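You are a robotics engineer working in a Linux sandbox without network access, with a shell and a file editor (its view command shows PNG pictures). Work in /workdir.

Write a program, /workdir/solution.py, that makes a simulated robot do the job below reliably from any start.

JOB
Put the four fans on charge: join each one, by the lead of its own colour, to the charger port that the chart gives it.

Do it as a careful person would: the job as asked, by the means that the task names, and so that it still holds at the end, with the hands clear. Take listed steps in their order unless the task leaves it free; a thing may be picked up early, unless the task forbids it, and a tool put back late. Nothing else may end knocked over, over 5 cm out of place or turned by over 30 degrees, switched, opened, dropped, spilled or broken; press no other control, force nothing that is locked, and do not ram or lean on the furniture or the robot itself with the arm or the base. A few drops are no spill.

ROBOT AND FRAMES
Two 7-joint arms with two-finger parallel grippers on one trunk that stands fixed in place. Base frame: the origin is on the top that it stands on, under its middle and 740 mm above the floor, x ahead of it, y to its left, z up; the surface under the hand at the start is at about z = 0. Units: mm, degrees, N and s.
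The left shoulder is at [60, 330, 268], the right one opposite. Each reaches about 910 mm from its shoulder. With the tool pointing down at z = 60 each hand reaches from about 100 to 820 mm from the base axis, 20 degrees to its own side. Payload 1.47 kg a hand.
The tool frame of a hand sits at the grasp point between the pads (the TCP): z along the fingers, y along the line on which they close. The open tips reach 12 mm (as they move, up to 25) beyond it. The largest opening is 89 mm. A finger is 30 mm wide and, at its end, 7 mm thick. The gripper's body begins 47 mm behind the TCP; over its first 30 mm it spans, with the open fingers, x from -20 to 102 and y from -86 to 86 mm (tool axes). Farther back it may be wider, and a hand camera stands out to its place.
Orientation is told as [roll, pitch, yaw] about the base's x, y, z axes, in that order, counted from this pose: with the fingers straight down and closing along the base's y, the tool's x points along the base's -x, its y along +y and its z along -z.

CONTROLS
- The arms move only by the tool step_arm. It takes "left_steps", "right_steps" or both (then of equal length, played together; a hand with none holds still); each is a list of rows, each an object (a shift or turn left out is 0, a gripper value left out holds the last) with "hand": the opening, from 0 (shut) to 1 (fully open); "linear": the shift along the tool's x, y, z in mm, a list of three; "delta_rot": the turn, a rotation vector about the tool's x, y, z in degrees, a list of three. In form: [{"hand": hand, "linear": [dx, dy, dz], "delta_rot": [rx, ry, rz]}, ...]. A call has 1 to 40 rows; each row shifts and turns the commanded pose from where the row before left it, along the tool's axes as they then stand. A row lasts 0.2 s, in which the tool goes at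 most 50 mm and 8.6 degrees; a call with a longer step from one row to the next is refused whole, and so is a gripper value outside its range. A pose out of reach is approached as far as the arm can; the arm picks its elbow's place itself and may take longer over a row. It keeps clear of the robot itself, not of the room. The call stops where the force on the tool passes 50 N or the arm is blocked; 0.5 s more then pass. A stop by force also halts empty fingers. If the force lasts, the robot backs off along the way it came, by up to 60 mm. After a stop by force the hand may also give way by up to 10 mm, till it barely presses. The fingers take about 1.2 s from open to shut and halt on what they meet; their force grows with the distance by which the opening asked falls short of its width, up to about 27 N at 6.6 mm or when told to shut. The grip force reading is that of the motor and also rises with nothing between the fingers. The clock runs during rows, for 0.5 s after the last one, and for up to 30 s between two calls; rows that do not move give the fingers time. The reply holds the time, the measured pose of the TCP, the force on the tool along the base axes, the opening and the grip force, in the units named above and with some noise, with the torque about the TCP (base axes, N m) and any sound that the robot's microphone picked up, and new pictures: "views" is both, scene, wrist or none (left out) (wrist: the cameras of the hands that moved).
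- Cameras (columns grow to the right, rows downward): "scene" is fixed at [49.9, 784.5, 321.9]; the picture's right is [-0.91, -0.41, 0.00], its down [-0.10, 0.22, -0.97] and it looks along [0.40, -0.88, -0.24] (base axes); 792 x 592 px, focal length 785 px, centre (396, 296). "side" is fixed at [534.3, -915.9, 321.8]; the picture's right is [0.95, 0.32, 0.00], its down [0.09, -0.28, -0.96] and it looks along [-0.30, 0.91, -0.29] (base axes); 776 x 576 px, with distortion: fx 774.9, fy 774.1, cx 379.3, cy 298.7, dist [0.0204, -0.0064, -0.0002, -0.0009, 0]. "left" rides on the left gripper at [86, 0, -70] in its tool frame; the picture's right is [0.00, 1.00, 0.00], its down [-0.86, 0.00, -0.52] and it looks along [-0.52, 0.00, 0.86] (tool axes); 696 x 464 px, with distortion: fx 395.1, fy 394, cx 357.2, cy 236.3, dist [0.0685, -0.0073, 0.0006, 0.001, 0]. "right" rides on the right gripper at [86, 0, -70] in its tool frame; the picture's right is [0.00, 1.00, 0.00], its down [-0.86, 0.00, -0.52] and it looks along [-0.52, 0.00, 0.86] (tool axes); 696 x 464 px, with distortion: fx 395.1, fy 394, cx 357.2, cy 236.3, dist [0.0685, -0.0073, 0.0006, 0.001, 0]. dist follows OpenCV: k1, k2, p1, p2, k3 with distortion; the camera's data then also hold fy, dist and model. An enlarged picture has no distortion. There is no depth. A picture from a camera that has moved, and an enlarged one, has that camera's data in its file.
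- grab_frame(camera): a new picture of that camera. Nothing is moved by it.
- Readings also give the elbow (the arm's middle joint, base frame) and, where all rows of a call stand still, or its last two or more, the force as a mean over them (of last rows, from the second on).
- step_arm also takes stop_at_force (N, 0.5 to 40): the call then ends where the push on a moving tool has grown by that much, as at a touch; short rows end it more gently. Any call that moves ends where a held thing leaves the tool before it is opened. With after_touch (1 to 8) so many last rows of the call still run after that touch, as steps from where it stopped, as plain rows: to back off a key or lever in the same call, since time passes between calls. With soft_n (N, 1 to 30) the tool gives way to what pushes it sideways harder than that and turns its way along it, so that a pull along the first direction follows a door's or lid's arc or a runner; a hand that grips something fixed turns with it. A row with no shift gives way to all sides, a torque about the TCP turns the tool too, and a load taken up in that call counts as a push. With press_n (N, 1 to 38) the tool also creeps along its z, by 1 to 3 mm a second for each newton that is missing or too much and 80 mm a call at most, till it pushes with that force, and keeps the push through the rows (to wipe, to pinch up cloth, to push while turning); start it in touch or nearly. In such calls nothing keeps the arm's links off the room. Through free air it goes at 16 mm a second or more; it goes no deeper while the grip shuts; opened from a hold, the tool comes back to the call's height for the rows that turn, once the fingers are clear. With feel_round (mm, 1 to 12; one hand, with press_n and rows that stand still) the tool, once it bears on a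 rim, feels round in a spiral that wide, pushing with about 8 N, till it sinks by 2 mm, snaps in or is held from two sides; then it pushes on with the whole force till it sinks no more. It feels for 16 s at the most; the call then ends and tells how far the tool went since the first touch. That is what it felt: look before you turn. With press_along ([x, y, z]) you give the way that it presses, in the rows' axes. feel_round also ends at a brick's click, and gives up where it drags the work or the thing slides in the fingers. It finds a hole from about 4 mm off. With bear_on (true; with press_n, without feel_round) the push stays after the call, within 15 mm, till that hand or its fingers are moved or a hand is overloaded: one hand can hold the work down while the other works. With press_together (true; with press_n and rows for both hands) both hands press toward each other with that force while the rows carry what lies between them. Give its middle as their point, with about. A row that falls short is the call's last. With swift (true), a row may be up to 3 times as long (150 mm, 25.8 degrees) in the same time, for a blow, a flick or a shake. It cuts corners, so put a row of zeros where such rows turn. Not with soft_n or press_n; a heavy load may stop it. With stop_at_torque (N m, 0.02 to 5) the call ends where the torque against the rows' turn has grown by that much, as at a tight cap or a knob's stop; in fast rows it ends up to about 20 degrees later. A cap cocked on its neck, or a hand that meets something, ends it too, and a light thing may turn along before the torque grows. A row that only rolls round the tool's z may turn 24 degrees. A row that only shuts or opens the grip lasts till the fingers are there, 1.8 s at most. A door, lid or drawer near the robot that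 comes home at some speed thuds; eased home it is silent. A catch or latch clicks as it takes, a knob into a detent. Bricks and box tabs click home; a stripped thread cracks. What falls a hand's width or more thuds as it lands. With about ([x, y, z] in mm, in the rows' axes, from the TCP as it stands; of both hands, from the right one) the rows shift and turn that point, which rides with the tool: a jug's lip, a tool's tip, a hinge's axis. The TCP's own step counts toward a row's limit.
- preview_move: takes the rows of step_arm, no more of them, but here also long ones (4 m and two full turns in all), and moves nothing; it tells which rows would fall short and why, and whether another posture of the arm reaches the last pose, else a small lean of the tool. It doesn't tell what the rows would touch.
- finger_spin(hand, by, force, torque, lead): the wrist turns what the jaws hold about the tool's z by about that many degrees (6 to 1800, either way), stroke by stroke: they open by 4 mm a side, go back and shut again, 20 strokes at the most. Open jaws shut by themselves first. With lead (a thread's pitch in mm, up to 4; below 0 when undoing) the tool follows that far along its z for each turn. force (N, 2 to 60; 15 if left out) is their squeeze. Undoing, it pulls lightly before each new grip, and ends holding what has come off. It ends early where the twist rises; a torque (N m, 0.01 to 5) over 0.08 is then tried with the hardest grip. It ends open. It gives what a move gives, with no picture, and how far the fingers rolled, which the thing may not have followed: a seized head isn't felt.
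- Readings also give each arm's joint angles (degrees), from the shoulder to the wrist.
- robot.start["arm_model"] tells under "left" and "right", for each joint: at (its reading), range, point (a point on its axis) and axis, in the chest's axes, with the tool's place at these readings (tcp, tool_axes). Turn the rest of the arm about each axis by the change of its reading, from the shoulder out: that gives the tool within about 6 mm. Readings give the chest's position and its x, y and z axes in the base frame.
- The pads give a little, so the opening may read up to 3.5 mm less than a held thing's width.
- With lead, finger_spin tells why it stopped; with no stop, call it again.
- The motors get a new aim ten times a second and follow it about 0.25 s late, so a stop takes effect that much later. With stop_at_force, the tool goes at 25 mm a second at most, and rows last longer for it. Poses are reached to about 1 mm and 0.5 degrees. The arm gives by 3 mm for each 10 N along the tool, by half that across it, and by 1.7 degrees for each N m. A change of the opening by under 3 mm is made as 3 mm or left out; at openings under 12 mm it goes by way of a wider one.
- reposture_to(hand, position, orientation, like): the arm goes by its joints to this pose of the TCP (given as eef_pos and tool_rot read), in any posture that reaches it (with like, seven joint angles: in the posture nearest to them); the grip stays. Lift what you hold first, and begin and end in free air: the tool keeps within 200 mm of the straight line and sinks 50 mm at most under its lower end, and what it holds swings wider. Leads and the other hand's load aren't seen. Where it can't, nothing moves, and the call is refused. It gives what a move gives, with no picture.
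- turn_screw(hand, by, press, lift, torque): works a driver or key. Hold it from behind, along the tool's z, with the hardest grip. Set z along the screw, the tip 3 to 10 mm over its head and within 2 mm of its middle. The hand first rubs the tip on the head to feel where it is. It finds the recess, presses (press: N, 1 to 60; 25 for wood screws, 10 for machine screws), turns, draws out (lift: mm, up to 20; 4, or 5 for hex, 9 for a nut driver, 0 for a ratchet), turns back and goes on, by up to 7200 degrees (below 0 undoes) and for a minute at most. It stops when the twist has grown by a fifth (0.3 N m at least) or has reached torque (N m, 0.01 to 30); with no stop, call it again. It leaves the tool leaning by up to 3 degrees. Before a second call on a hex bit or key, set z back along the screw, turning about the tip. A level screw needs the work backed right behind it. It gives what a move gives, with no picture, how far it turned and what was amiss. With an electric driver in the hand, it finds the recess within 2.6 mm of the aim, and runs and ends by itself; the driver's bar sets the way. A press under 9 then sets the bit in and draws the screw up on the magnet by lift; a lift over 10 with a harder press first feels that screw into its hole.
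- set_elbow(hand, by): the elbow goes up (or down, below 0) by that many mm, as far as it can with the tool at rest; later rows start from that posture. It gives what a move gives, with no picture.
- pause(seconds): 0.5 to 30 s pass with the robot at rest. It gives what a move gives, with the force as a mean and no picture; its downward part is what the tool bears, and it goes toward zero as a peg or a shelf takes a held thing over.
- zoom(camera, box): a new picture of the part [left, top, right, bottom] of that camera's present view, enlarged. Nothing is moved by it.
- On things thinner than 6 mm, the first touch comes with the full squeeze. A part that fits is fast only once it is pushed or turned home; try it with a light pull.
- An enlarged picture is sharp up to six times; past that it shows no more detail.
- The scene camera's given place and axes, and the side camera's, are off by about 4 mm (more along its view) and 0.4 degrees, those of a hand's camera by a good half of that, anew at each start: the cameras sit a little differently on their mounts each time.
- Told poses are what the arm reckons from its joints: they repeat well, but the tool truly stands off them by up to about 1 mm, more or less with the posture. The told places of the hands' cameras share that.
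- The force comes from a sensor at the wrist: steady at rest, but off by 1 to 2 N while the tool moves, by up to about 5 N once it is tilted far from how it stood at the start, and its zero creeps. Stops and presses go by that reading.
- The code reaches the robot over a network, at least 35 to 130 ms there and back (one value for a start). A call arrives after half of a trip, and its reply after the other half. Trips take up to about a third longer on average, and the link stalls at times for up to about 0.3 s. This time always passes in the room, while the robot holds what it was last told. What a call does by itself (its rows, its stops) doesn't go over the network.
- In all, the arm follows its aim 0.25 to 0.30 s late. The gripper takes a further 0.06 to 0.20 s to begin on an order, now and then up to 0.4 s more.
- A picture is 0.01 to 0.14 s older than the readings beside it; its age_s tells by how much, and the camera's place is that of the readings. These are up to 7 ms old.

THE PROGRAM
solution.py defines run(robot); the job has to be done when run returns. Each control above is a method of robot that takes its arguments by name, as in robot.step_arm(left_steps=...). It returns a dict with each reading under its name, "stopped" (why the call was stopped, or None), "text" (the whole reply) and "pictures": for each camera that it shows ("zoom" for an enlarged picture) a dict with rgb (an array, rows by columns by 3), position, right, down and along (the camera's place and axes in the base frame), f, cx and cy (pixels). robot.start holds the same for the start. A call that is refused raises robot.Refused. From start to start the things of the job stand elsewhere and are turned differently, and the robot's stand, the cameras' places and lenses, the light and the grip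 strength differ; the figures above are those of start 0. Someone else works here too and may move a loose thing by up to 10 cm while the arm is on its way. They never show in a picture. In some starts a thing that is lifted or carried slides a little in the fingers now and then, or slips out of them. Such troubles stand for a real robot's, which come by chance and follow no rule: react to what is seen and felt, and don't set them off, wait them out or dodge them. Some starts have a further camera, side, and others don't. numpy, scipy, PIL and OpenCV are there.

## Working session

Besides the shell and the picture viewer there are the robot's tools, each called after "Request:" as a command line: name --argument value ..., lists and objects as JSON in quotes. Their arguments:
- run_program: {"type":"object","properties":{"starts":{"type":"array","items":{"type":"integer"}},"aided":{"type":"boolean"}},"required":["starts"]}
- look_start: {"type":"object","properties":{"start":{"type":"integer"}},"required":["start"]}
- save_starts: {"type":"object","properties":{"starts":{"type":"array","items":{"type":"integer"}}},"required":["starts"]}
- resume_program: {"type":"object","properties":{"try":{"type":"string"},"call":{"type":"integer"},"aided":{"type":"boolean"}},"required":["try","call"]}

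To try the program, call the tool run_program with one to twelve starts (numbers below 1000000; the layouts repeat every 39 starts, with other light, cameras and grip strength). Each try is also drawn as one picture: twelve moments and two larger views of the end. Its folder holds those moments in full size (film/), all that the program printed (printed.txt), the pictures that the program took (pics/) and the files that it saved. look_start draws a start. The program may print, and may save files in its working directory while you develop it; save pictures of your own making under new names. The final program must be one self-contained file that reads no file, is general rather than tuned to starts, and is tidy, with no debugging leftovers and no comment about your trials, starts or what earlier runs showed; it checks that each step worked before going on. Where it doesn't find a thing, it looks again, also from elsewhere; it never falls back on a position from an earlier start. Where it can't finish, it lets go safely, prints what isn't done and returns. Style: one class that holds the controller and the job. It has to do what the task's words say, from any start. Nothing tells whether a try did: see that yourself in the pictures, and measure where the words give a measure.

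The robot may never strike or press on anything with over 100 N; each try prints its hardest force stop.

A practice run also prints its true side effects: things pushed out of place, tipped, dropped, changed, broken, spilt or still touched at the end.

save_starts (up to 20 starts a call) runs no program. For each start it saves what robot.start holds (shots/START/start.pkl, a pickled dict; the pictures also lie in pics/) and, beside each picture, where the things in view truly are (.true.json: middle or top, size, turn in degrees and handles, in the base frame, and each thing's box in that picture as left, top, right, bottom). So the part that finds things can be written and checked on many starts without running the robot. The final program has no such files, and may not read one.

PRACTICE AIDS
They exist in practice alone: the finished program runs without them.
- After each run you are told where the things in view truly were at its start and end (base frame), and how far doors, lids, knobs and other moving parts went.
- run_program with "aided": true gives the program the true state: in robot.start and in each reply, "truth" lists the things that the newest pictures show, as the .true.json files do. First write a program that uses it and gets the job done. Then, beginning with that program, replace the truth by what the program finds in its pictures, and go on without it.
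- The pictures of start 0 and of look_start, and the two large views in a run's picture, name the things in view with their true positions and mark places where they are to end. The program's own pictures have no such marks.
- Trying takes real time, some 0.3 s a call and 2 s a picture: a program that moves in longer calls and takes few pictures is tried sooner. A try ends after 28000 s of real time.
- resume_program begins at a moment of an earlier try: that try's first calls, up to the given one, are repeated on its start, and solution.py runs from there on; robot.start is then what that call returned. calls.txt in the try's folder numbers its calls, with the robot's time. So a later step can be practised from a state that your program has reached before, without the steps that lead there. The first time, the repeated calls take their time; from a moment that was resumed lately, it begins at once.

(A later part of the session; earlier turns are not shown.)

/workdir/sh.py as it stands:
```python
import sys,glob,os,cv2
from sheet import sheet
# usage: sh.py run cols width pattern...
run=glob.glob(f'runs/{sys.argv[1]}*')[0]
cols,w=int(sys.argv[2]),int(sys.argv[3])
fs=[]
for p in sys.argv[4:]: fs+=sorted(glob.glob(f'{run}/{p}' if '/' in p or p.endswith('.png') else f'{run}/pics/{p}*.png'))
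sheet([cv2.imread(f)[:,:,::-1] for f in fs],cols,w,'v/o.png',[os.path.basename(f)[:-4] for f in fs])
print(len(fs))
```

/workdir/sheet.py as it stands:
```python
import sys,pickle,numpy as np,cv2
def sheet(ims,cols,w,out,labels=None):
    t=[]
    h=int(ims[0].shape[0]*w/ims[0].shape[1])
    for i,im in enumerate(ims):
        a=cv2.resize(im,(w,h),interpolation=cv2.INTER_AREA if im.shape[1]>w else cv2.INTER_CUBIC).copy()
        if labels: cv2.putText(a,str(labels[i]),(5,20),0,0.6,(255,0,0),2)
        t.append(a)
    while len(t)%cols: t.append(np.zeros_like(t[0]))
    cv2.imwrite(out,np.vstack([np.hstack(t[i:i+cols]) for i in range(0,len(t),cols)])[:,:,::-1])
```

View /workdir/start0/pics/000_scene.png

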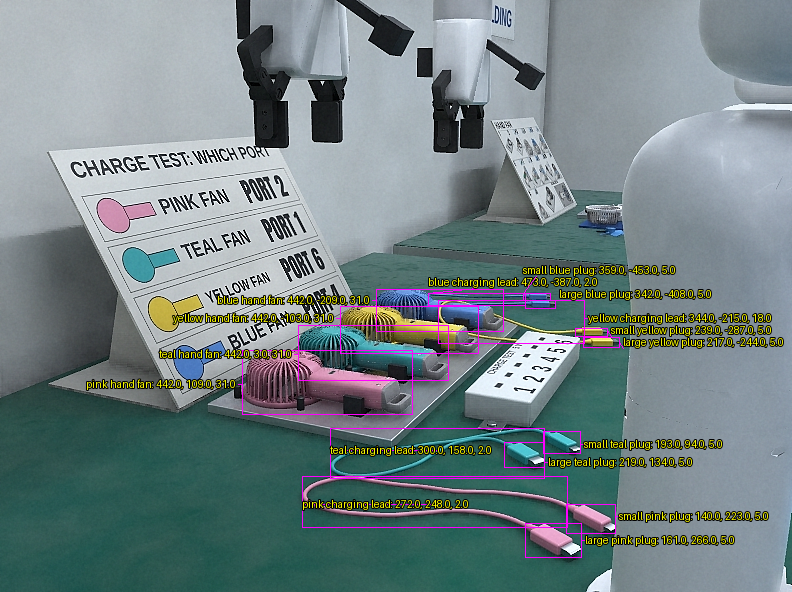

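Request:
run_program --starts '[0,2,6,8,13,16,21,24]' --aided true

```text
start 0: the program ran to its end; ended at 76 s after 63 calls; force stops 0; side effects: none; picture: runs/008_start0/film.png
truly, at the start (base frame, mm): pink charging lead middle [272.0, 248.0, 2.0]; large pink plug middle [161.0, 266.0, 5.0], turned -117.0 degrees; small pink plug middle [140.0, 223.0, 5.0], turned -117.0 degrees; teal charging lead middle [300.0, 158.0, 2.0]; large teal plug middle [219.0, 134.0, 5.0], turned -124.0 degrees; small teal plug middle [193.0, 94.0, 5.0], turned -124.0 degrees; yellow charging lead middle [344.0, -215.0, 18.0]; large yellow plug middle [217.0, -244.0, 5.0], turned -64.0 degrees; small yellow plug middle [239.0, -287.0, 5.0], turned -64.0 degrees; blue charging lead middle [473.0, -387.0, 2.0]; large blue plug middle [342.0, -408.0, 5.0], turned -71.0 degrees; small blue plug middle [359.0, -453.0, 5.0], turned -71.0 degrees; blue hand fan middle [442.0, -209.0, 31.0], turned -90.0 degrees; yellow hand fan middle [442.0, -103.0, 31.0], turned -90.0 degrees; pink hand fan middle [442.0, 109.0, 31.0], turned -90.0 degrees; teal hand fan middle [442.0, 3.0, 31.0], turned -90.0 degrees
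truly, at the end (base frame, mm): pink charging lead middle [272.0, 248.0, 2.0]; large pink plug middle [161.0, 266.0, 5.0], turned -117.0 degrees; small pink plug middle [140.0, 223.0, 5.0], turned -117.0 degrees; teal charging lead middle [300.0, 158.0, 2.0]; large teal plug middle [219.0, 134.0, 5.0], turned -124.0 degrees; small teal plug middle [193.0, 94.0, 5.0], turned -124.0 degrees; yellow charging lead middle [344.0, -215.0, 18.0]; large yellow plug middle [217.0, -244.0, 5.0], turned -64.0 degrees; small yellow plug middle [239.0, -287.0, 5.0], turned -64.0 degrees; blue charging lead middle [473.0, -387.0, 2.0]; large blue plug middle [342.0, -408.0, 5.0], turned -71.0 degrees; small blue plug middle [359.0, -453.0, 5.0], turned -71.0 degrees; blue hand fan middle [442.0, -209.0, 31.0], turned -90.0 degrees; yellow hand fan middle [442.0, -103.0, 31.0], turned -90.0 degrees; pink hand fan middle [442.0, 109.0, 31.0], turned -90.0 degrees
  at left 11.7 [381. -12. 373.] [  60.    1.  -12.   91.   -1.   90. -130.] [ 1.  0. -1. -0. -0.  0.  0.] None
   at left 13.0 [396. -25. 399.] [  66.  -11.   -9.  107.  -26.   70. -116.] [-3.  0.  3.  0.  1. -0. -0.] None
   at left 15.8 [390. -44. 245.] [  53.   18.  -11.   90.   13.   88. -140.] [ 0.  0. -0. -0. -0. -0.  0.] None
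   at left 16.9 [388. -49. 201.] [  49.   27.  -13.   86.   24.   93. -147.] [ 0.  0. -0. -0.  0.  0. -0.] None
   at left 24.5 [353.   0. 228.] [ 71.  -2. -20. 118.  -5.  68. 143.] [-6.  0.  6.  0.  0. -0. -0.] None
   at left 28.6 [376. -51. 150.] [ 62.  17. -17. 108.  16.  67.  37.] [-4. -0.  5. -0. -1. -0.  1.] None
   at left 33.1 [256. 156. 103.] [101. -16. -61. 147. -11.  67. -94.] [-3.  1.  3.  0.  2. -0. -1.] None
   at left 35.0 [206. 244.  83.] [ 109.  -36.  -83.  151.  -26.   81. -150.] [-0.  0.  0.  0.  0. -0. -0.] None
large pink plug True
   at left 38.1 [235.  66.  83.] [ 159.  -58. -101.  122.  -32.   90. -129.] [ 0. -1.  0. -1. -1.  1.  1.] None
small teal plug True
   at left 41.5 [273. 298. 240.] [  99.  -57.  -68.  129.  -24.  117. -138.] [-1.  1.  0.  0.  0. -0. -1.] None
   at left 42.8 [286. 381. 296.] [  77.  -57.  -56.  123.  -26.  121. -141.] [-1.  1.  0.  0.  0. -1. -1.] None
   at right 45.9 [ 347. -186.  240.] [  59.   -2.  -35.  116.    3.   97. -155.] [-1. -0.  1.  0. -0. -0. -0.] None
   at right 47.8 [389. -50. 201.] [  51.   17.  -22.  102.   20.   91. -156.] [-2. -0.  3.  0. -1. -0.  1.] None
   at right 56.3 [352. -99. 228.] [ 57. -16. -14. 132.  -9.  68. 137.] [ 1. -0. -1. -0. -0.  0. -0.] None
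   at right 60.4 [374. -50. 150.] [ 59.   5. -22. 124.  11.  64.  31.] [-1. -0.  1.  0.  0. -0.  0.] None
   at right 63.6 [ 319. -136.  117.] [ 83.  11. -54. 128.  16.  78.  94.] [-4. -1.  4.  0. -1. -0.  1.] None
   at right 65.2 [ 282. -193.   94.] [100.  24. -74. 134.  21.  83. 136.] [-1. -1.  1.  0. -1. -0.  1.] None
   at right 66.4 [ 264. -221.   83.] [108.  31. -81. 139.  24.  82. 156.] [ 0.  1. -0. -0.  1.  1. -0.] None
large yellow plug True
   at right 69.7 [ 396. -418.   83.] [ 55.  43. -66. 119.  16.  80. 136.] [-0. -0.  0. -0. -0.  0.  0.] None
   at right 70.5 [ 408. -436.   83.] [ 51.  44. -65. 116.  15.  80. 134.] [ 0.  0. -0. -0.  0.  0. -0.] None
small blue plug True
   at right 73.5 [ 347. -398.  181.] [ 41.   7. -48. 122.  -6.  94. 145.] [-2. -0.  2.  0. -0. -0.  0.] None
   at right 75.0 [ 276. -353.  296.] [ 37. -33. -18. 134. -22. 107. 158.] [-4.  0.  3.  0.  1. -1. -2.] None

start 2: the program ran to its end; ended at 78 s after 63 calls; force stops 0; side effects: none; picture: runs/008_start2/film.png
truly, at the start (base frame, mm): pink charging lead middle [281.0, 445.0, 2.0]; large pink plug middle [152.0, 417.0, 5.0], turned -67.0 degrees; small pink plug middle [171.0, 373.0, 5.0], turned -67.0 degrees; teal charging lead middle [267.0, 325.0, 2.0]; large teal plug middle [146.0, 270.0, 5.0], turned -55.0 degrees; small teal plug middle [175.0, 231.0, 5.0], turned -55.0 degrees; yellow charging lead middle [239.0, -70.0, 14.0]; large yellow plug middle [123.0, -127.0, 5.0], turned -54.0 degrees; small yellow plug middle [152.0, -165.0, 5.0], turned -54.0 degrees; blue charging lead middle [492.0, -275.0, 2.0]; large blue plug middle [364.0, -237.0, 5.0], turned -96.0 degrees; small blue plug middle [361.0, -285.0, 5.0], turned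 -96.0 degrees; pink hand fan middle [442.0, 209.0, 31.0], turned -90.0 degrees; teal hand fan middle [442.0, 103.0, 31.0], turned -90.0 degrees; blue hand fan middle [442.0, -109.0, 31.0], turned -90.0 degrees; yellow hand fan middle [442.0, -3.0, 31.0], turned -90.0 degrees
truly, at the end (base frame, mm): pink charging lead middle [281.0, 445.0, 2.0]; large pink plug middle [152.0, 417.0, 5.0], turned -67.0 degrees; small pink plug middle [171.0, 373.0, 5.0], turned -67.0 degrees; teal charging lead middle [267.0, 325.0, 2.0]; large teal plug middle [146.0, 270.0, 5.0], turned -55.0 degrees; small teal plug middle [175.0, 231.0, 5.0], turned -55.0 degrees; yellow charging lead middle [239.0, -70.0, 14.0]; large yellow plug middle [123.0, -127.0, 5.0], turned -54.0 degrees; small yellow plug middle [152.0, -165.0, 5.0], turned -54.0 degrees; blue charging lead middle [492.0, -275.0, 2.0]; large blue plug middle [364.0, -237.0, 5.0], turned -96.0 degrees; small blue plug middle [361.0, -285.0, 5.0], turned -96.0 degrees; pink hand fan middle [442.0, 209.0, 31.0], turned -90.0 degrees; blue hand fan middle [442.0, -109.0, 31.0], turned -90.0 degrees; teal hand fan middle [442.0, 103.0, 31.0], turned -90.0 degrees
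 [366.   0. 346.] [  62.   18.  -32.   78.   26.  113. -147.] [-2. -0.  3. -0. -1. -0.  0.] None
   at left 13.6 [388.  53. 383.] [  63.  -14.  -15.  108.  -12.   81. -129.] [-2.  0.  1. -0.  0.  0. -0.] None
   at left 14.8 [396.  74. 398.] [  62.  -26.  -12.  121.  -28.   69. -123.] [-2.  0.  1. -0.  1. -0. -1.] None
   at left 17.7 [390.  56. 245.] [  54.    6.  -20.  106.   10.   87. -149.] [-2. -0.  2.  0. -0. -0.  0.] None
   at left 18.8 [388.  50. 201.] [  52.   17.  -23.  102.   21.   91. -157.] [ 1. -0. -1.  0.  0. -0. -0.] None
   at left 26.7 [352. 100. 228.] [ 64. -16. -21. 132. -11.  68. 138.] [-5.  0.  5.  0.  1. -0. -1.] None
   at left 30.9 [376.  50. 149.] [ 59.   5. -22. 123.  11.  63.  31.] [-0. -0.  0.  0.  0.  0. -0.] None
   at left 34.1 [299. 216. 121.] [ 68.   3. -54. 136.  14.  81.  83.] [-7. -1.  7. -0. -1. -0.  1.] None
   at left 35.7 [240. 345.  99.] [ 72.  17. -81. 143.  15.  86. 124.] [ 0.  0. -0.  0.  0. -0. -0.] None
   at left 37.1 [198. 437.  83.] [ 70.  27. -99. 152.  16.  76. 153.] [-1.  4.  1. -0.  3.  1. -3.] None
large pink plug True
   at left 40.3 [216. 260.  83.] [  97.   66. -100.  155.   56.  111.  158.] [ 0.  0.  0. -0.  0.  0. -0.] None
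small teal plug True
   at left 43.3 [274. 360. 260.] [  89.   59. -121.  130.   24.  114.  130.] [ 1. -1. -0.  0. -0. -0.  1.] None
   at left 44.4 [286. 380. 296.] [  87.   58. -123.  125.   20.  114.  125.] [-0.  1. -0.  0.  0.  0. -1.] None
   at right 48.1 [ 345. -129.  237.] [  46.    7.  -22.  109.   15.  101. -145.] [-2. -0.  2.  0. -0.  0.  0.] None
   at right 49.5 [389.  50. 200.] [  52.   28.  -16.   85.   25.   94. -148.] [-2.  0.  3. -0. -1. -0.  1.] None
   at right 58.0 [352.   1. 228.] [ 70.  -2. -19. 118.  -5.  68. 143.] [-2.  0.  2. -0.  0.  0.  0.] None
   at right 62.2 [374.  50. 150.] [ 61.  17. -17. 108.  16.  66.  37.] [-3. -0.  3. -0. -1. -0.  1.] None
   at right 66.8 [240. -44. 107.] [128.  -7. -70. 139.  -5.  59. -76.] [-7.  1.  7.  0.  2. -0. -2.] None
   at right 68.8 [165. -97.  82.] [ 156.  -36. -100.  138.  -16.   76. -140.] [-1. -3.  1. -0. -2.  1.  2.] None
large yellow plug True
   at right 71.8 [ 379. -265.   83.] [ 131.  -42. -116.  117.  -22.   89. -146.] [-0. -0.  0. -0. -0.  0.  0.] None
   at right 72.8 [ 412. -291.   82.] [ 129.  -44. -118.  112.  -23.   89. -147.] [-2. -3.  3. -1. -3.  2.  3.] None
small blue plug True
   at right 76.3 [ 287. -380.  295.] [  71.  -50.  -56.  124.  -23.  117. -148.] [-1.  1.  0.  0.  0. -0. -1.] None

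start 6: the program ran to its end; ended at 76 s after 60 calls; force stops 0; side effects: none; picture: runs/008_start6/film.png
truly, at the start (base frame, mm): pink charging lead middle [301.0, 536.0, 2.0]; large pink plug middle [178.0, 486.0, 5.0], turned -57.0 degrees; small pink plug middle [205.0, 446.0, 5.0], turned -57.0 degrees; teal charging lead middle [384.0, 307.0, 2.0]; large teal plug middle [255.0, 340.0, 5.0], turned -94.0 degrees; small teal plug middle [253.0, 292.0, 5.0], turned -94.0 degrees; yellow charging lead middle [304.0, -313.0, 3.0]; large yellow plug middle [192.0, -241.0, 5.0], turned -108.0 degrees; small yellow plug middle [176.0, -287.0, 5.0], turned -110.0 degrees; blue charging lead middle [304.0, -320.0, 3.0]; large blue plug middle [178.0, -346.0, 5.0], turned -78.0 degrees; small blue plug middle [190.0, -389.0, 5.0], turned -73.0 degrees; blue hand fan middle [442.0, -109.0, 31.0], turned -90.0 degrees; yellow hand fan middle [442.0, -3.0, 31.0], turned -90.0 degrees; pink hand fan middle [442.0, 209.0, 31.0], turned -90.0 degrees; teal hand fan middle [442.0, 103.0, 31.0], turned -90.0 degrees
truly, at the end (base frame, mm): pink charging lead middle [301.0, 536.0, 2.0]; large pink plug middle [178.0, 486.0, 5.0], turned -57.0 degrees; small pink plug middle [205.0, 446.0, 5.0], turned -57.0 degrees; teal charging lead middle [384.0, 307.0, 2.0]; large teal plug middle [255.0, 340.0, 5.0], turned -94.0 degrees; small teal plug middle [253.0, 292.0, 5.0], turned -94.0 degrees; yellow charging lead middle [304.0, -313.0, 3.0]; large yellow plug middle [192.0, -241.0, 5.0], turned -108.0 degrees; small yellow plug middle [176.0, -287.0, 5.0], turned -110.0 degrees; blue charging lead middle [304.0, -320.0, 3.0]; large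 blue plug middle [178.0, -346.0, 5.0], turned -78.0 degrees; small blue plug middle [190.0, -389.0, 5.0], turned -73.0 degrees; pink hand fan middle [442.0, 209.0, 31.0], turned -90.0 degrees; blue hand fan middle [442.0, -109.0, 31.0], turned -90.0 degrees; teal hand fan middle [442.0, 103.0, 31.0], turned -90.0 degrees
76. -407.  296.] [  26.  -35.  -43.  129.   -4.  104. -141.] [-0.  0.  0. -0.  0.  0. -0.] None
   at left 9.0 [342. 121. 330.] [  65.    3.  -37.   97.   12.  113. -149.] [-2.  0.  2. -0. -0.  0.  0.] None
   at left 10.2 [367.   1. 346.] [  62.   18.  -32.   78.   26.  113. -147.] [-2.  0.  2. -1. -0.  0.  0.] None
   at left 13.1 [388.  54. 384.] [  63.  -15.  -16.  107.  -12.   81. -129.] [ 1. -0. -1.  0. -0. -0.  0.] None
   at left 14.3 [397.  75. 399.] [  62.  -27.  -12.  121.  -28.   69. -123.] [-1.  0.  1. -0.  0. -0. -0.] None
   at left 17.3 [391.  56. 241.] [  54.    7.  -21.  105.   11.   87. -150.] [-2. -0.  2. -0. -0.  0.  0.] None
   at left 18.4 [389.  51. 201.] [  52.   17.  -23.  102.   21.   91. -157.] [ 1.  0. -1. -0.  0.  0. -1.] None
   at left 26.3 [353.  99. 228.] [ 63. -16. -21. 132. -11.  68. 138.] [-6.  0.  5.  0.  2. -0. -1.] None
   at left 30.6 [375.  49. 150.] [ 60.   5. -22. 123.  11.  64.  31.] [-1. -0.  1. -0. -0. -0.  0.] None
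   at left 33.9 [304. 263. 119.] [ 51.   5. -45. 135.  13.  84.  87.] [-9. -1.  9.  0. -1. -0.  1.] None
   at left 35.9 [240. 457.  91.] [ 38.  22. -71. 138.  13.  83. 138.] [ 0.  0. -0.  0.  0. -0.  0.] None
   at left 37.0 [221. 515.  83.] [ 33.  27. -77. 138.  14.  78. 153.] [ 0.  1. -0. -0.  1.  0. -1.] None
large pink plug True
   at left 40.5 [304. 289.  83.] [ 86.  42. -82. 135.  32.  89. 151.] [ 1.  0. -0.  0.  0.  0.  0.] None
small teal plug True
   at left 43.8 [287. 381. 296.] [  95.   49. -125.  125.   16.  111.  133.] [-3.  3.  1. -0.  1.  1. -4.] None
   at right 47.6 [ 347. -122.  236.] [  47.    8.  -22.  109.   16.  101. -145.] [-2. -0.  2.  0. -0. -0.  0.] None
   at right 48.9 [389.  50. 201.] [  52.   28.  -16.   86.   25.   94. -148.] [-3. -0.  3.  0. -1. -0.  1.] None
   at right 57.5 [352.   1. 228.] [ 70.  -2. -19. 118.  -5.  68. 142.] [-3.  0.  3. -0. -0.  0.  0.] None
   at right 61.8 [374.  50. 150.] [ 61.  17. -16. 108.  16.  67.  37.] [-3. -0.  3. -0. -1. -0.  1.] None
   at right 67.1 [ 270. -191.   97.] [  72.   -6.  -51.  146.   11.   69. -116.] [-5.  0.  5.  0.  1. -0. -0.] None
   at right 68.7 [ 241. -257.   83.] [  71.  -12.  -67.  153.    6.   70. -158.] [ 1. -0. -1.  0. -0. -0.  0.] None
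large yellow plug True
   at right 72.0 [ 239. -374.   83.] [  84.  -44.  -85.  149.  -41.   92. -158.] [-0.  1.  0.  0.  0. -0. -0.] None
small blue plug True
   at right 75.1 [ 287. -380.  296.] [  63.  -42.  -53.  125.  -20.  114. -156.] [-1.  0.  0.  0.  0. -0. -0.] None

start 8: the program ran to its end; ended at 78 s after 64 calls; force stops 0; side effects: none; picture: runs/008_start8/film.png
truly, at the start (base frame, mm): pink charging lead middle [291.0, 273.0, 2.0]; large pink plug middle [187.0, 355.0, 5.0], turned -118.0 degrees; small pink plug middle [166.0, 312.0, 5.0], turned -118.0 degrees; teal charging lead middle [378.0, 128.0, 19.0]; large teal plug middle [268.0, 193.0, 5.0], turned -106.0 degrees; small teal plug middle [256.0, 146.0, 5.0], turned -106.0 degrees; yellow charging lead middle [282.0, -258.0, 2.0]; large yellow plug middle [162.0, -209.0, 5.0], turned -63.0 degrees; small yellow plug middle [185.0, -251.0, 5.0], turned -63.0 degrees; blue charging lead middle [454.0, -374.0, 2.0]; large blue plug middle [326.0, -409.0, 5.0], turned -64.0 degrees; small blue plug middle [348.0, -452.0, 5.0], turned -64.0 degrees; pink hand fan middle [442.0, 109.0, 31.0], turned -90.0 degrees; teal hand fan middle [442.0, 3.0, 31.0], turned -90.0 degrees; blue hand fan middle [442.0, -209.0, 31.0], turned -90.0 degrees; yellow hand fan middle [442.0, -103.0, 31.0], turned -90.0 degrees
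truly, at the end (base frame, mm): pink charging lead middle [291.0, 273.0, 2.0]; large pink plug middle [187.0, 355.0, 5.0], turned -118.0 degrees; small pink plug middle [166.0, 312.0, 5.0], turned -118.0 degrees; teal charging lead middle [378.0, 128.0, 19.0]; large teal plug middle [268.0, 193.0, 5.0], turned -106.0 degrees; small teal plug middle [256.0, 146.0, 5.0], turned -106.0 degrees; yellow charging lead middle [282.0, -258.0, 2.0]; large yellow plug middle [162.0, -209.0, 5.0], turned -63.0 degrees; small yellow plug middle [185.0, -251.0, 5.0], turned -63.0 degrees; blue charging lead middle [454.0, -374.0, 2.0]; large blue plug middle [326.0, -409.0, 5.0], turned -64.0 degrees; small blue plug middle [348.0, -452.0, 5.0], turned -64.0 degrees; blue hand fan middle [442.0, -209.0, 31.0], turned -90.0 degrees; yellow hand fan middle [442.0, -103.0, 31.0], turned -90.0 degrees; pink hand fan middle [442.0, 109.0, 31.0], turned -90.0 degrees
0.  0. -0.] None
   at left 14.3 [398. -27. 399.] [  64.  -10.   -7.  107.  -25.   70. -117.] [-3.  0.  3. -0.  1. -0. -0.] None
   at left 17.0 [391. -46. 240.] [  47.   19.   -5.   89.   12.   88. -140.] [-2. -0.  2.  0. -1. -0.  1.] None
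   at left 17.9 [390. -51. 200.] [  44.   27.   -5.   86.   21.   93. -145.] [-3. -0.  4. -0. -2. -1.  1.] None
   at left 25.4 [351.  -2. 228.] [ 66.  -2. -15. 118.  -5.  68. 143.] [-3. -0.  3.  0.  0. -0. -0.] None
   at left 29.4 [374. -49. 150.] [ 59.  17. -14. 108.  15.  66.  38.] [-3. -0.  3. -0. -1. -0.  1.] None
   at left 32.2 [317. 102. 123.] [ 81.  13. -47. 124.  16.  80.  78.] [-3. -1.  3.  0. -1. -1.  1.] None
   at left 33.5 [282. 197. 106.] [ 98.  22. -72. 132.  17.  86. 103.] [-2. -1.  2.  0. -1. -0.  1.] None
   at left 34.7 [239. 311.  86.] [112.  40. -93. 150.  22.  80. 132.] [ 0.  2. -0.  0.  2.  1. -2.] None
   at left 35.6 [232. 330.  82.] [114.  41. -96. 153.  23.  77. 137.] [-0.  3.  1. -0.  2.  1. -2.] None
large pink plug True
   at left 38.2 [306. 131.  82.] [ 99.  52. -77. 120.  43. 100. 157.] [-0. -1.  1.  0. -1. -1.  1.] None
small teal plug True
   at left 41.1 [290. 348. 268.] [  96.   50. -118.  126.   19.  112.  136.] [-3.  3.  0. -0.  1.  1. -3.] None
   at left 41.9 [288. 379. 295.] [  95.   49. -125.  125.   16.  111.  133.] [-3.  3.  1. -0.  1.  1. -3.] None
   at right 45.0 [ 347. -185.  240.] [  59.   -2.  -35.  116.    3.   97. -154.] [-0.  0.  0.  0.  0. -0.  0.] None
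   at right 46.2 [389. -50. 201.] [  51.   17.  -22.  102.   20.   91. -156.] [-2. -0.  3.  0. -1. -0.  0.] None
   at right 53.8 [352. -99. 228.] [ 57. -16. -14. 132.  -9.  68. 137.] [-4.  0.  4.  0.  1. -0. -1.] None
   at right 57.8 [375. -50. 150.] [ 55.   5. -18. 124.  11.  63.  31.] [-2.  0.  2. -0. -0.  0.  0.] None
   at right 63.3 [ 207. -185.   83.] [ 127.  -21.  -91.  146.  -11.   75. -156.] [ 1. -2. -1. -0. -1.  0.  2.] None
large yellow plug True
   at right 67.2 [ 265. -261.  133.] [103.  -7. -81. 139.  -7.  88. -63.] [-1.  1.  1. -0.  1. -0. -1.] None
   at right 71.1 [ 367. -394.  112.] [ 61.  23. -64. 127.  -0.  78.  99.] [-1. -1.  1. -0. -1.  0.  1.] None
   at right 72.7 [ 394. -429.   83.] [ 50.  32. -58. 122.   3.  74. 141.] [-0. -0.  0. -0. -0.  0.  0.] None
small blue plug True
   at right 75.6 [ 325. -385.  207.] [ 39.  -7. -38. 128. -15.  96. 151.] [-3. -0.  3.  0.  0. -0. -0.] None
   at right 76.9 [ 275. -353.  296.] [ 37. -33. -18. 134. -22. 107. 158.] [-4.  0.  3.  0.  1. -1. -2.] None

start 13: the program crashed; ended at 0 s after 0 calls; force stops 0; side effects: none; picture: runs/008_start13/film.png
truly, at the start (base frame, mm): pink charging lead middle [450.0, 329.0, 2.0]; large pink plug middle [333.0, 392.0, 5.0], turned -108.0 degrees; small pink plug middle [319.0, 346.0, 5.0], turned -108.0 degrees; teal charging lead middle [297.0, 252.0, 2.0]; large teal plug middle [192.0, 302.0, 5.0], turned -128.0 degrees; small teal plug middle [163.0, 264.0, 5.0], turned -128.0 degrees; yellow charging lead middle [434.0, -335.0, 2.0]; large yellow plug middle [316.0, -274.0, 5.0], turned -107.0 degrees; small yellow plug middle [303.0, -321.0, 5.0], turned -107.0 degrees; blue charging lead middle [313.0, -352.0, 2.0]; large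 blue plug middle [203.0, -273.0, 5.0], turned -97.0 degrees; small blue plug middle [198.0, -321.0, 5.0], turned -97.0 degrees; blue hand fan middle [392.0, -159.0, 31.0], turned -90.0 degrees; yellow hand fan middle [392.0, -53.0, 31.0], turned -90.0 degrees; pink hand fan middle [392.0, 159.0, 31.0], turned -90.0 degrees; port chart middle [621.0, 0.0, 133.0], turned -90.0 degrees
truly, at the end (base frame, mm): pink charging lead middle [450.0, 329.0, 2.0]; large pink plug middle [333.0, 392.0, 5.0], turned -108.0 degrees; small pink plug middle [319.0, 346.0, 5.0], turned -108.0 degrees; teal charging lead middle [297.0, 252.0, 2.0]; large teal plug middle [192.0, 302.0, 5.0], turned -128.0 degrees; small teal plug middle [163.0, 264.0, 5.0], turned -128.0 degrees; yellow charging lead middle [434.0, -335.0, 2.0]; large yellow plug middle [316.0, -274.0, 5.0], turned -107.0 degrees; small yellow plug middle [303.0, -321.0, 5.0], turned -107.0 degrees; blue charging lead middle [313.0, -352.0, 2.0]; large blue plug middle [203.0, -273.0, 5.0], turned -97.0 degrees; small blue plug middle [198.0, -321.0, 5.0], turned -97.0 degrees; blue hand fan middle [392.0, -159.0, 31.0], turned -90.0 degrees; yellow hand fan middle [392.0, -53.0, 31.0], turned -90.0 degrees; pink hand fan middle [392.0, 159.0, 31.0], turned -90.0 degrees; port chart middle [621.0, 0.0, 133.0], turned -90.0 degrees
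Traceback (most recent call last):
  File "solution.py", line 439, in run
    f=[t for n,t in T.items() if n=='teal hand fan'][0]
      ~~~~~~~~~~~~~~~~~~~~~~~~~~~~~~~~~~~~~~~~~~~~~~^^^
IndexError: list index out of range

start 16: the program ran to its end; ended at 76 s after 61 calls; force stops 0; side effects: none; picture: runs/008_start16/film.png
truly, at the start (base frame, mm): pink charging lead middle [327.0, 310.0, 2.0]; large pink plug middle [224.0, 393.0, 5.0], turned -118.0 degrees; small pink plug middle [202.0, 350.0, 5.0], turned -118.0 degrees; teal charging lead middle [275.0, 216.0, 2.0]; large teal plug middle [171.0, 282.0, 5.0], turned -128.0 degrees; small teal plug middle [143.0, 244.0, 5.0], turned -128.0 degrees; yellow charging lead middle [92.0, -207.0, 2.0]; large yellow plug middle [-38.0, -182.0, 5.0], turned -55.0 degrees; small yellow plug middle [-9.0, -221.0, 5.0], turned -55.0 degrees; blue charging lead middle [347.0, -484.0, 2.0]; large blue plug middle [236.0, -410.0, 5.0], turned -113.0 degrees; small blue plug middle [219.0, -455.0, 5.0], turned -113.0 degrees; port chart middle [515.0, -28.0, 133.0], turned -91.0 degrees; pink hand fan middle [292.0, 109.0, 31.0], turned -90.0 degrees; teal hand fan middle [292.0, 3.0, 31.0], turned -90.0 degrees; blue hand fan middle [292.0, -209.0, 31.0], turned -90.0 degrees
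truly, at the end (base frame, mm): pink charging lead middle [327.0, 310.0, 2.0]; large pink plug middle [224.0, 393.0, 5.0], turned -118.0 degrees; small pink plug middle [202.0, 350.0, 5.0], turned -118.0 degrees; teal charging lead middle [275.0, 216.0, 2.0]; large teal plug middle [171.0, 282.0, 5.0], turned -128.0 degrees; small teal plug middle [143.0, 244.0, 5.0], turned -128.0 degrees; yellow charging lead middle [92.0, -207.0, 2.0]; large yellow plug middle [-38.0, -182.0, 5.0], turned -55.0 degrees; small yellow plug middle [-9.0, -221.0, 5.0], turned -55.0 degrees; blue charging lead middle [347.0, -484.0, 2.0]; large blue plug middle [236.0, -410.0, 5.0], turned -113.0 degrees; small blue plug middle [219.0, -455.0, 5.0], turned -113.0 degrees; blue hand fan middle [292.0, -209.0, 31.0], turned -90.0 degrees; pink hand fan middle [292.0, 109.0, 31.0], turned -90.0 degrees; yellow hand fan middle [292.0, -103.0, 31.0], turned -90.0 degrees
 -1.] None
   at left 14.8 [247. -26. 399.] [  65.  -22.    9.  116.  -23.   79. -103.] [-1. -0.  1.  0.  0. -0. -0.] None
   at left 17.5 [241. -42. 266.] [  61.   -4.   -2.  114.    9.   80. -126.] [ 1.  0. -1.  0. -0. -0.  0.] None
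   at left 18.6 [238. -50. 201.] [  60.    6.   -8.  115.   25.   80. -138.] [-2.  0.  2. -0. -0.  0. -0.] None
   at left 26.4 [202.  -0. 228.] [ 57. -17.  10. 133.   1.  69. 156.] [-4. -0.  3.  0.  1. -0. -1.] None
   at left 30.5 [225. -50. 150.] [ 63.   0.  -2. 130.  14.  58.  52.] [-7.  0.  7.  0.  0. -0. -0.] None
   at left 33.1 [236.  50. 257.] [ 67. -22. -19. 133.  13.  78.  74.] [-4.  0.  3.  0.  1. -0. -1.] None
   at left 34.8 [250. 190. 241.] [ 82. -17. -57. 129.   8. 102. 105.] [-5.  2.  4. -0.  1.  0. -2.] None
   at left 35.9 [256. 249. 232.] [ 92.  -1. -74. 125.   4. 112. 119.] [-8.  1.  8. -0.  0. -0. -0.] None
   at left 36.9 [258. 269. 223.] [ 95.   5. -80. 126.   2. 112. 123.] [-4. -1.  4. -0. -0. -0.  1.] None
   at left 38.1 [265. 329. 139.] [101.  22. -89. 139.   3.  90. 136.] [-1.  3.  0. -0.  2.  0. -2.] None
   at left 39.3 [269. 369.  83.] [100.  26. -93. 149.   7.  71. 145.] [-1. -0.  1. -0. -0.  0. -0.] None
large pink plug True
   at left 42.2 [247. 330. 212.] [ 116.   33. -104.  136.    1.  103.  148.] [ 0.  1. -0.  0.  0. -0. -0.] None
   at left 43.4 [204. 252. 213.] [ 135.   32. -109.  137.    9.  109.  154.] [-1.  1.  1. -0.  0.  0. -1.] None
   at left 44.7 [183. 213.  83.] [142.  30. -99. 151.  25.  81. 157.] [-2.  4.  2. -0.  3.  2. -3.] None
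small teal plug True
   at left 47.6 [279. 368. 280.] [ 103.   44. -125.  128.   14.  109.  139.] [ 1. -1. -0.  0. -0. -0.  1.] None
   at left 48.6 [286. 380. 296.] [ 100.   44. -127.  126.   14.  109.  138.] [-3.  2.  1. -0.  1.  1. -2.] None
   at right 51.6 [239. -50. 201.] [  78.   -8.  -34.  130.   17.   80. -141.] [-2.  0.  2. -0.  0.  0. -0.] None
   at right 59.5 [202. -99. 228.] [ 72. -36.  -9. 148.  -8.  74. 157.] [-4.  0.  4. -0.  2. -0. -2.] None
   at right 63.6 [225. -50. 150.] [ 69. -16. -16. 146.   8.  58.  49.] [-1.  0.  1. -0.  0.  0. -0.] None
   at right 69.7 [   4. -153.   83.] [  90.  -15.  -13.  163.   25.   66. -155.] [ 3. -0. -3.  0. -1. -0.  1.] None
large yellow plug True
small blue plug False
   at right 73.9 [ 166. -283.  205.] [  74.  -35.  -43.  149.  -11.  106. -150.] [-1.  0.  1.  0.  0. -0. -1.] None
   at right 75.2 [ 287. -380.  296.] [  71.  -50.  -55.  124.  -23.  118. -148.] [-1.  1.  0.  0.  0. -0. -1.] None

start 21: the program ran to its end; ended at 70 s after 54 calls; force stops 0; side effects: none; picture: runs/008_start21/film.png
truly, at the start (base frame, mm): pink charging lead middle [194.0, 424.0, 2.0]; large pink plug middle [66.0, 460.0, 5.0], turned -96.0 degrees; small pink plug middle [63.0, 413.0, 5.0], turned -96.0 degrees; teal charging lead middle [251.0, 284.0, 2.0]; large teal plug middle [153.0, 288.0, 5.0], turned -125.0 degrees; small teal plug middle [126.0, 248.0, 5.0], turned -125.0 degrees; yellow charging lead middle [158.0, -159.0, 3.0]; large yellow plug middle [36.0, -146.0, 5.0], turned -84.0 degrees; small yellow plug middle [42.0, -194.0, 5.0], turned -84.0 degrees; blue charging lead middle [250.0, -226.0, 2.0]; large blue plug middle [121.0, -198.0, 5.0], turned -92.0 degrees; small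 blue plug middle [121.0, -246.0, 5.0], turned -92.0 degrees; blue hand fan middle [342.0, -109.0, 31.0], turned -90.0 degrees; yellow hand fan middle [342.0, -3.0, 31.0], turned -90.0 degrees; pink hand fan middle [342.0, 209.0, 31.0], turned -90.0 degrees; teal hand fan middle [342.0, 103.0, 31.0], turned -90.0 degrees
truly, at the end (base frame, mm): pink charging lead middle [194.0, 424.0, 2.0]; large pink plug middle [66.0, 460.0, 5.0], turned -96.0 degrees; small pink plug middle [63.0, 413.0, 5.0], turned -96.0 degrees; teal charging lead middle [251.0, 284.0, 2.0]; large teal plug middle [153.0, 288.0, 5.0], turned -125.0 degrees; small teal plug middle [126.0, 248.0, 5.0], turned -125.0 degrees; yellow charging lead middle [158.0, -159.0, 3.0]; large yellow plug middle [36.0, -146.0, 5.0], turned -84.0 degrees; small yellow plug middle [42.0, -194.0, 5.0], turned -84.0 degrees; blue charging lead middle [250.0, -226.0, 2.0]; large blue plug middle [121.0, -198.0, 5.0], turned -92.0 degrees; small blue plug middle [121.0, -246.0, 5.0], turned -92.0 degrees; pink hand fan middle [342.0, 209.0, 31.0], turned -90.0 degrees; teal hand fan middle [342.0, 103.0, 31.0], turned -90.0 degrees; blue hand fan middle [342.0, -109.0, 31.0], turned -90.0 degrees
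   at left 1.7 [276. 406. 295.] [  23.  -34.  -41.  129.   -3.  104. -142.] [ 0. -0. -0. -0.  0. -0. -0.] None
   at right 4.4 [ 283. -387.  296.] [  29.  -35.  -42.  129.   -4.  103. -140.] [ 1. -1. -1.  0. -0. -0.  0.] None
   at right 5.2 [ 276. -406.  295.] [  27.  -36.  -44.  129.   -5.  104. -140.] [ 1. -0. -0. -0. -0.  0.  0.] None
   at left 8.8 [340. 121. 330.] [  48.    3.  -24.   99.   17.  113. -144.] [-3. -0.  3.  0. -0. -0. -0.] None
   at left 10.0 [367.  -1. 345.] [  53.   17.  -21.   78.   23.  112. -145.] [-5. -0.  6. -0. -1. -0.  1.] None
   at left 13.8 [297.  73. 399.] [  60.  -37.    2.  128.  -23.   76. -116.] [ 0.  0. -0. -0. -0.  0. -0.] None
   at left 16.5 [292.  56. 260.] [  60.  -12.  -15.  123.    6.   82. -138.] [-1.  0.  1. -0.  0. -0. -0.] None
   at left 17.5 [289.  49. 200.] [  61.    0.  -22.  122.   19.   84. -148.] [-4.  0.  4. -0.  0.  0.  0.] None
   at left 25.3 [251.  99. 228.] [ 61. -30.  -7. 144.  -7.  71. 148.] [-2.  0.  2.  0.  1. -0. -1.] None
   at left 29.3 [274.  51. 150.] [ 62. -10. -15. 140.   9.  59.  42.] [ 4. -0. -4. -0. -1.  0.  1.] None
large pink plug False
   at left 35.8 [168. 218.  83.] [ 113.  -29.  -76.  155.  -19.   77. -153.] [-0.  1.  1. -0.  1. -0. -1.] None
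small teal plug True
   at left 39.0 [279. 368. 280.] [  64.  -40.  -53.  127.  -19.  113. -157.] [ 0. -0. -0. -0. -0. -0.  0.] None
   at left 39.8 [287. 379. 295.] [  61.  -40.  -51.  125.  -19.  113. -157.] [ 1. -1. -1. -0. -0.  0.  1.] None
   at right 43.2 [ 283. -148.  242.] [  52.   -7.  -25.  124.   14.   98. -141.] [-1.  0.  1. -0.  0.  0. -0.] None
   at right 44.5 [289.  50. 200.] [  63.   13.  -17.  107.   26.   85. -142.] [-5. -0.  5. -0. -1. -0.  1.] None
   at right 53.0 [252.   1. 228.] [ 72. -12. -10. 129.  -5.  69. 155.] [-4.  0.  3. -0.  1.  0. -1.] None
   at right 57.1 [274.  50. 150.] [ 66.   5. -11. 124.  14.  60.  47.] [ 1.  0. -1. -0.  0.  0. -0.] None
   at right 63.0 [  87. -140.   83.] [  64.  -16.  -14.  164.   27.   65. -153.] [ 1. -0. -1. -0. -0. -0.  0.] None
large yellow plug True
   at right 65.7 [ 172. -247.   83.] [  64.  -22.  -51.  162.   -2.   71. -155.] [-1.  0.  2. -0.  1.  0. -0.] None
small blue plug True
   at right 68.5 [ 269. -395.  280.] [  34.  -39.  -48.  131.   -7.  104. -137.] [-0. -0.  0.  0.  0. -0.  0.] None
   at right 69.3 [ 276. -406.  295.] [  33.  -40.  -47.  129.   -7.  104. -136.] [-0.  0.  0. -0.  0.  0.  0.] None

start 24: the program ran to its end; ended at 77 s after 60 calls; force stops 0; side effects: none; picture: runs/008_start24/film.png
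truly, at the start (base frame, mm): pink charging lead middle [271.0, 363.0, 2.0]; large pink plug middle [154.0, 299.0, 5.0], turned -51.0 degrees; small pink plug middle [185.0, 263.0, 5.0], turned -51.0 degrees; teal charging lead middle [507.0, 199.0, 2.0]; large teal plug middle [379.0, 234.0, 5.0], turned -95.0 degrees; small teal plug middle [377.0, 186.0, 5.0], turned -95.0 degrees; yellow charging lead middle [362.0, -370.0, 2.0]; large yellow plug middle [228.0, -344.0, 5.0], turned -80.0 degrees; small yellow plug middle [238.0, -391.0, 5.0], turned -80.0 degrees; blue charging lead middle [393.0, -492.0, 2.0]; large blue plug middle [262.0, -476.0, 5.0], turned -87.0 degrees; small blue plug middle [266.0, -524.0, 5.0], turned -87.0 degrees; pink hand fan middle [442.0, 59.0, 31.0], turned -90.0 degrees; teal hand fan middle [442.0, -47.0, 31.0], turned -90.0 degrees; port chart middle [671.0, -100.0, 133.0], turned -90.0 degrees; yellow hand fan middle [442.0, -153.0, 31.0], turned -90.0 degrees
truly, at the end (base frame, mm): pink charging lead middle [271.0, 363.0, 2.0]; large pink plug middle [154.0, 299.0, 5.0], turned -51.0 degrees; small pink plug middle [185.0, 263.0, 5.0], turned -51.0 degrees; teal charging lead middle [507.0, 199.0, 2.0]; large teal plug middle [379.0, 234.0, 5.0], turned -95.0 degrees; small teal plug middle [377.0, 186.0, 5.0], turned -95.0 degrees; yellow charging lead middle [362.0, -370.0, 2.0]; large yellow plug middle [228.0, -344.0, 5.0], turned -80.0 degrees; small yellow plug middle [238.0, -391.0, 5.0], turned -80.0 degrees; blue charging lead middle [393.0, -492.0, 2.0]; large blue plug middle [262.0, -476.0, 5.0], turned -87.0 degrees; small blue plug middle [266.0, -524.0, 5.0], turned -87.0 degrees; blue hand fan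 middle [442.0, -259.0, 31.0], turned -90.0 degrees; yellow hand fan middle [442.0, -153.0, 31.0], turned -90.0 degrees; teal hand fan middle [442.0, -47.0, 31.0], turned -90.0 degrees; pink hand fan middle [442.0, 59.0, 31.0], turned -90.0 degrees
t 12.2 [367.   0. 345.] [  45.   16.  -11.   79.   21.  111. -143.] [-3. -0.  3. -0. -0. -0.  0.] None
   at left 15.5 [383. -37. 372.] [  54.    5.   -5.   87.   -1.   91. -129.] [-1.  0.  1. -0.  0.  0. -0.] None
   at left 16.8 [397. -76. 399.] [  64.   -2.   -4.   98.  -24.   71. -115.] [-6. -0.  6. -0.  0. -0. -0.] None
   at left 19.7 [391. -95. 240.] [  47.   26.   -0.   79.   12.   90. -135.] [ 1. -0. -2.  0.  0. -0. -0.] None
   at left 20.7 [ 389. -100.  200.] [  44.   34.   -1.   75.   21.   94. -140.] [ 2.  0. -2. -0.  1.  0. -1.] None
   at left 28.3 [352. -51. 228.] [ 68.   6. -14. 109.  -2.  70. 145.] [ 3. -0. -3.  0.  0. -0. -0.] None
   at left 32.4 [ 374. -100.  150.] [ 62.  24. -15.  98.  17.  69.  40.] [-2. -0.  3.  0. -1. -0.  1.] None
   at left 35.2 [319.  31. 129.] [ 73.  21. -38. 112.  27.  86.  74.] [-3. -1.  3. -0. -1. -0.  1.] None
   at left 36.6 [272. 144. 112.] [ 83.  30. -63. 126.  36. 100. 102.] [-2. -2.  2.  0. -1. -1.  1.] None
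   at left 38.0 [217. 275.  91.] [ 85.  50. -90. 147.  44. 105. 135.] [ 0.  0. -0. -0.  0.  0. -0.] None
   at left 39.1 [194. 332.  83.] [  85.   60. -101.  158.   47.  102.  150.] [-0.  1.  0. -0.  0.  1. -0.] None
large pink plug True
small teal plug False
   at left 42.0 [270. 372. 257.] [  87.   59. -120.  131.   23.  114.  129.] [-2.  3.  0. -0.  1.  1. -2.] None
   at left 43.0 [287. 380. 295.] [  87.   58. -123.  125.   20.  114.  125.] [-2.  2.  0. -0.  1.  1. -2.] None
   at right 50.8 [ 389. -100.  201.] [  29.   11.   -2.  108.   14.   90. -157.] [-6.  0.  6. -0. -1.  0.  1.] None
   at right 58.4 [ 352. -149.  228.] [ 44. -22.  -8. 138.  -9.  68. 130.] [-4.  0.  4.  0.  1. -0. -2.] None
   at right 62.4 [ 375. -100.  150.] [ 55.  -1. -23. 130.   8.  63.  28.] [-8.  0.  8.  0.  0. -0. -0.] None
   at right 65.3 [ 345. -174.  179.] [ 59.  -8. -37. 132.   8.  77.  70.] [-7.  1.  7. -0.  1.  0. -1.] None
   at right 67.2 [ 304. -273.  151.] [ 77.   2. -69. 132.   7.  90. 126.] [-17.  -1.  17.  -0.  -1.   0.   1.] None
   at right 68.7 [ 278. -335.   83.] [ 86.  19. -82. 143.  10.  76. 161.] [-0.  2. -0. -0.  1.  0. -1.] None
large yellow plug True
   at right 71.8 [ 317. -522.   83.] [ 39.  33. -66. 128.   7.  74. 139.] [ 0.  0. -0.  0.  0. -0. -0.] None
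small blue plug True
   at right 74.6 [ 301. -457.  165.] [ 34.   5. -53. 128.  -8.  92. 146.] [-2. -0.  2.  0. -0. -0.  0.] None
   at right 76.1 [ 276. -354.  296.] [ 37. -33. -18. 134. -22. 107. 158.] [-4.  0.  3.  0.  1. -1. -2.] None
```

```bash
cd /workdir && ls runs/008_start0/pics/*.png | xargs -n1 basename | tr '\n' ' ' && python sh.py 008_start0 4 480 "" 
```

```text
000_left.png 000_right.png 000_scene.png 000_side.png 004_left.png 008_right.png 012_left.png 017_left.png 022_left.png 026_left.png 030_left.png 035_left.png 036_zoom.png 039_left.png 040_zoom.png 045_left.png 050_right.png 054_right.png 058_right.png 064_right.png 065_zoom.png 069_right.png 070_zoom.png 075_right.png 24
```

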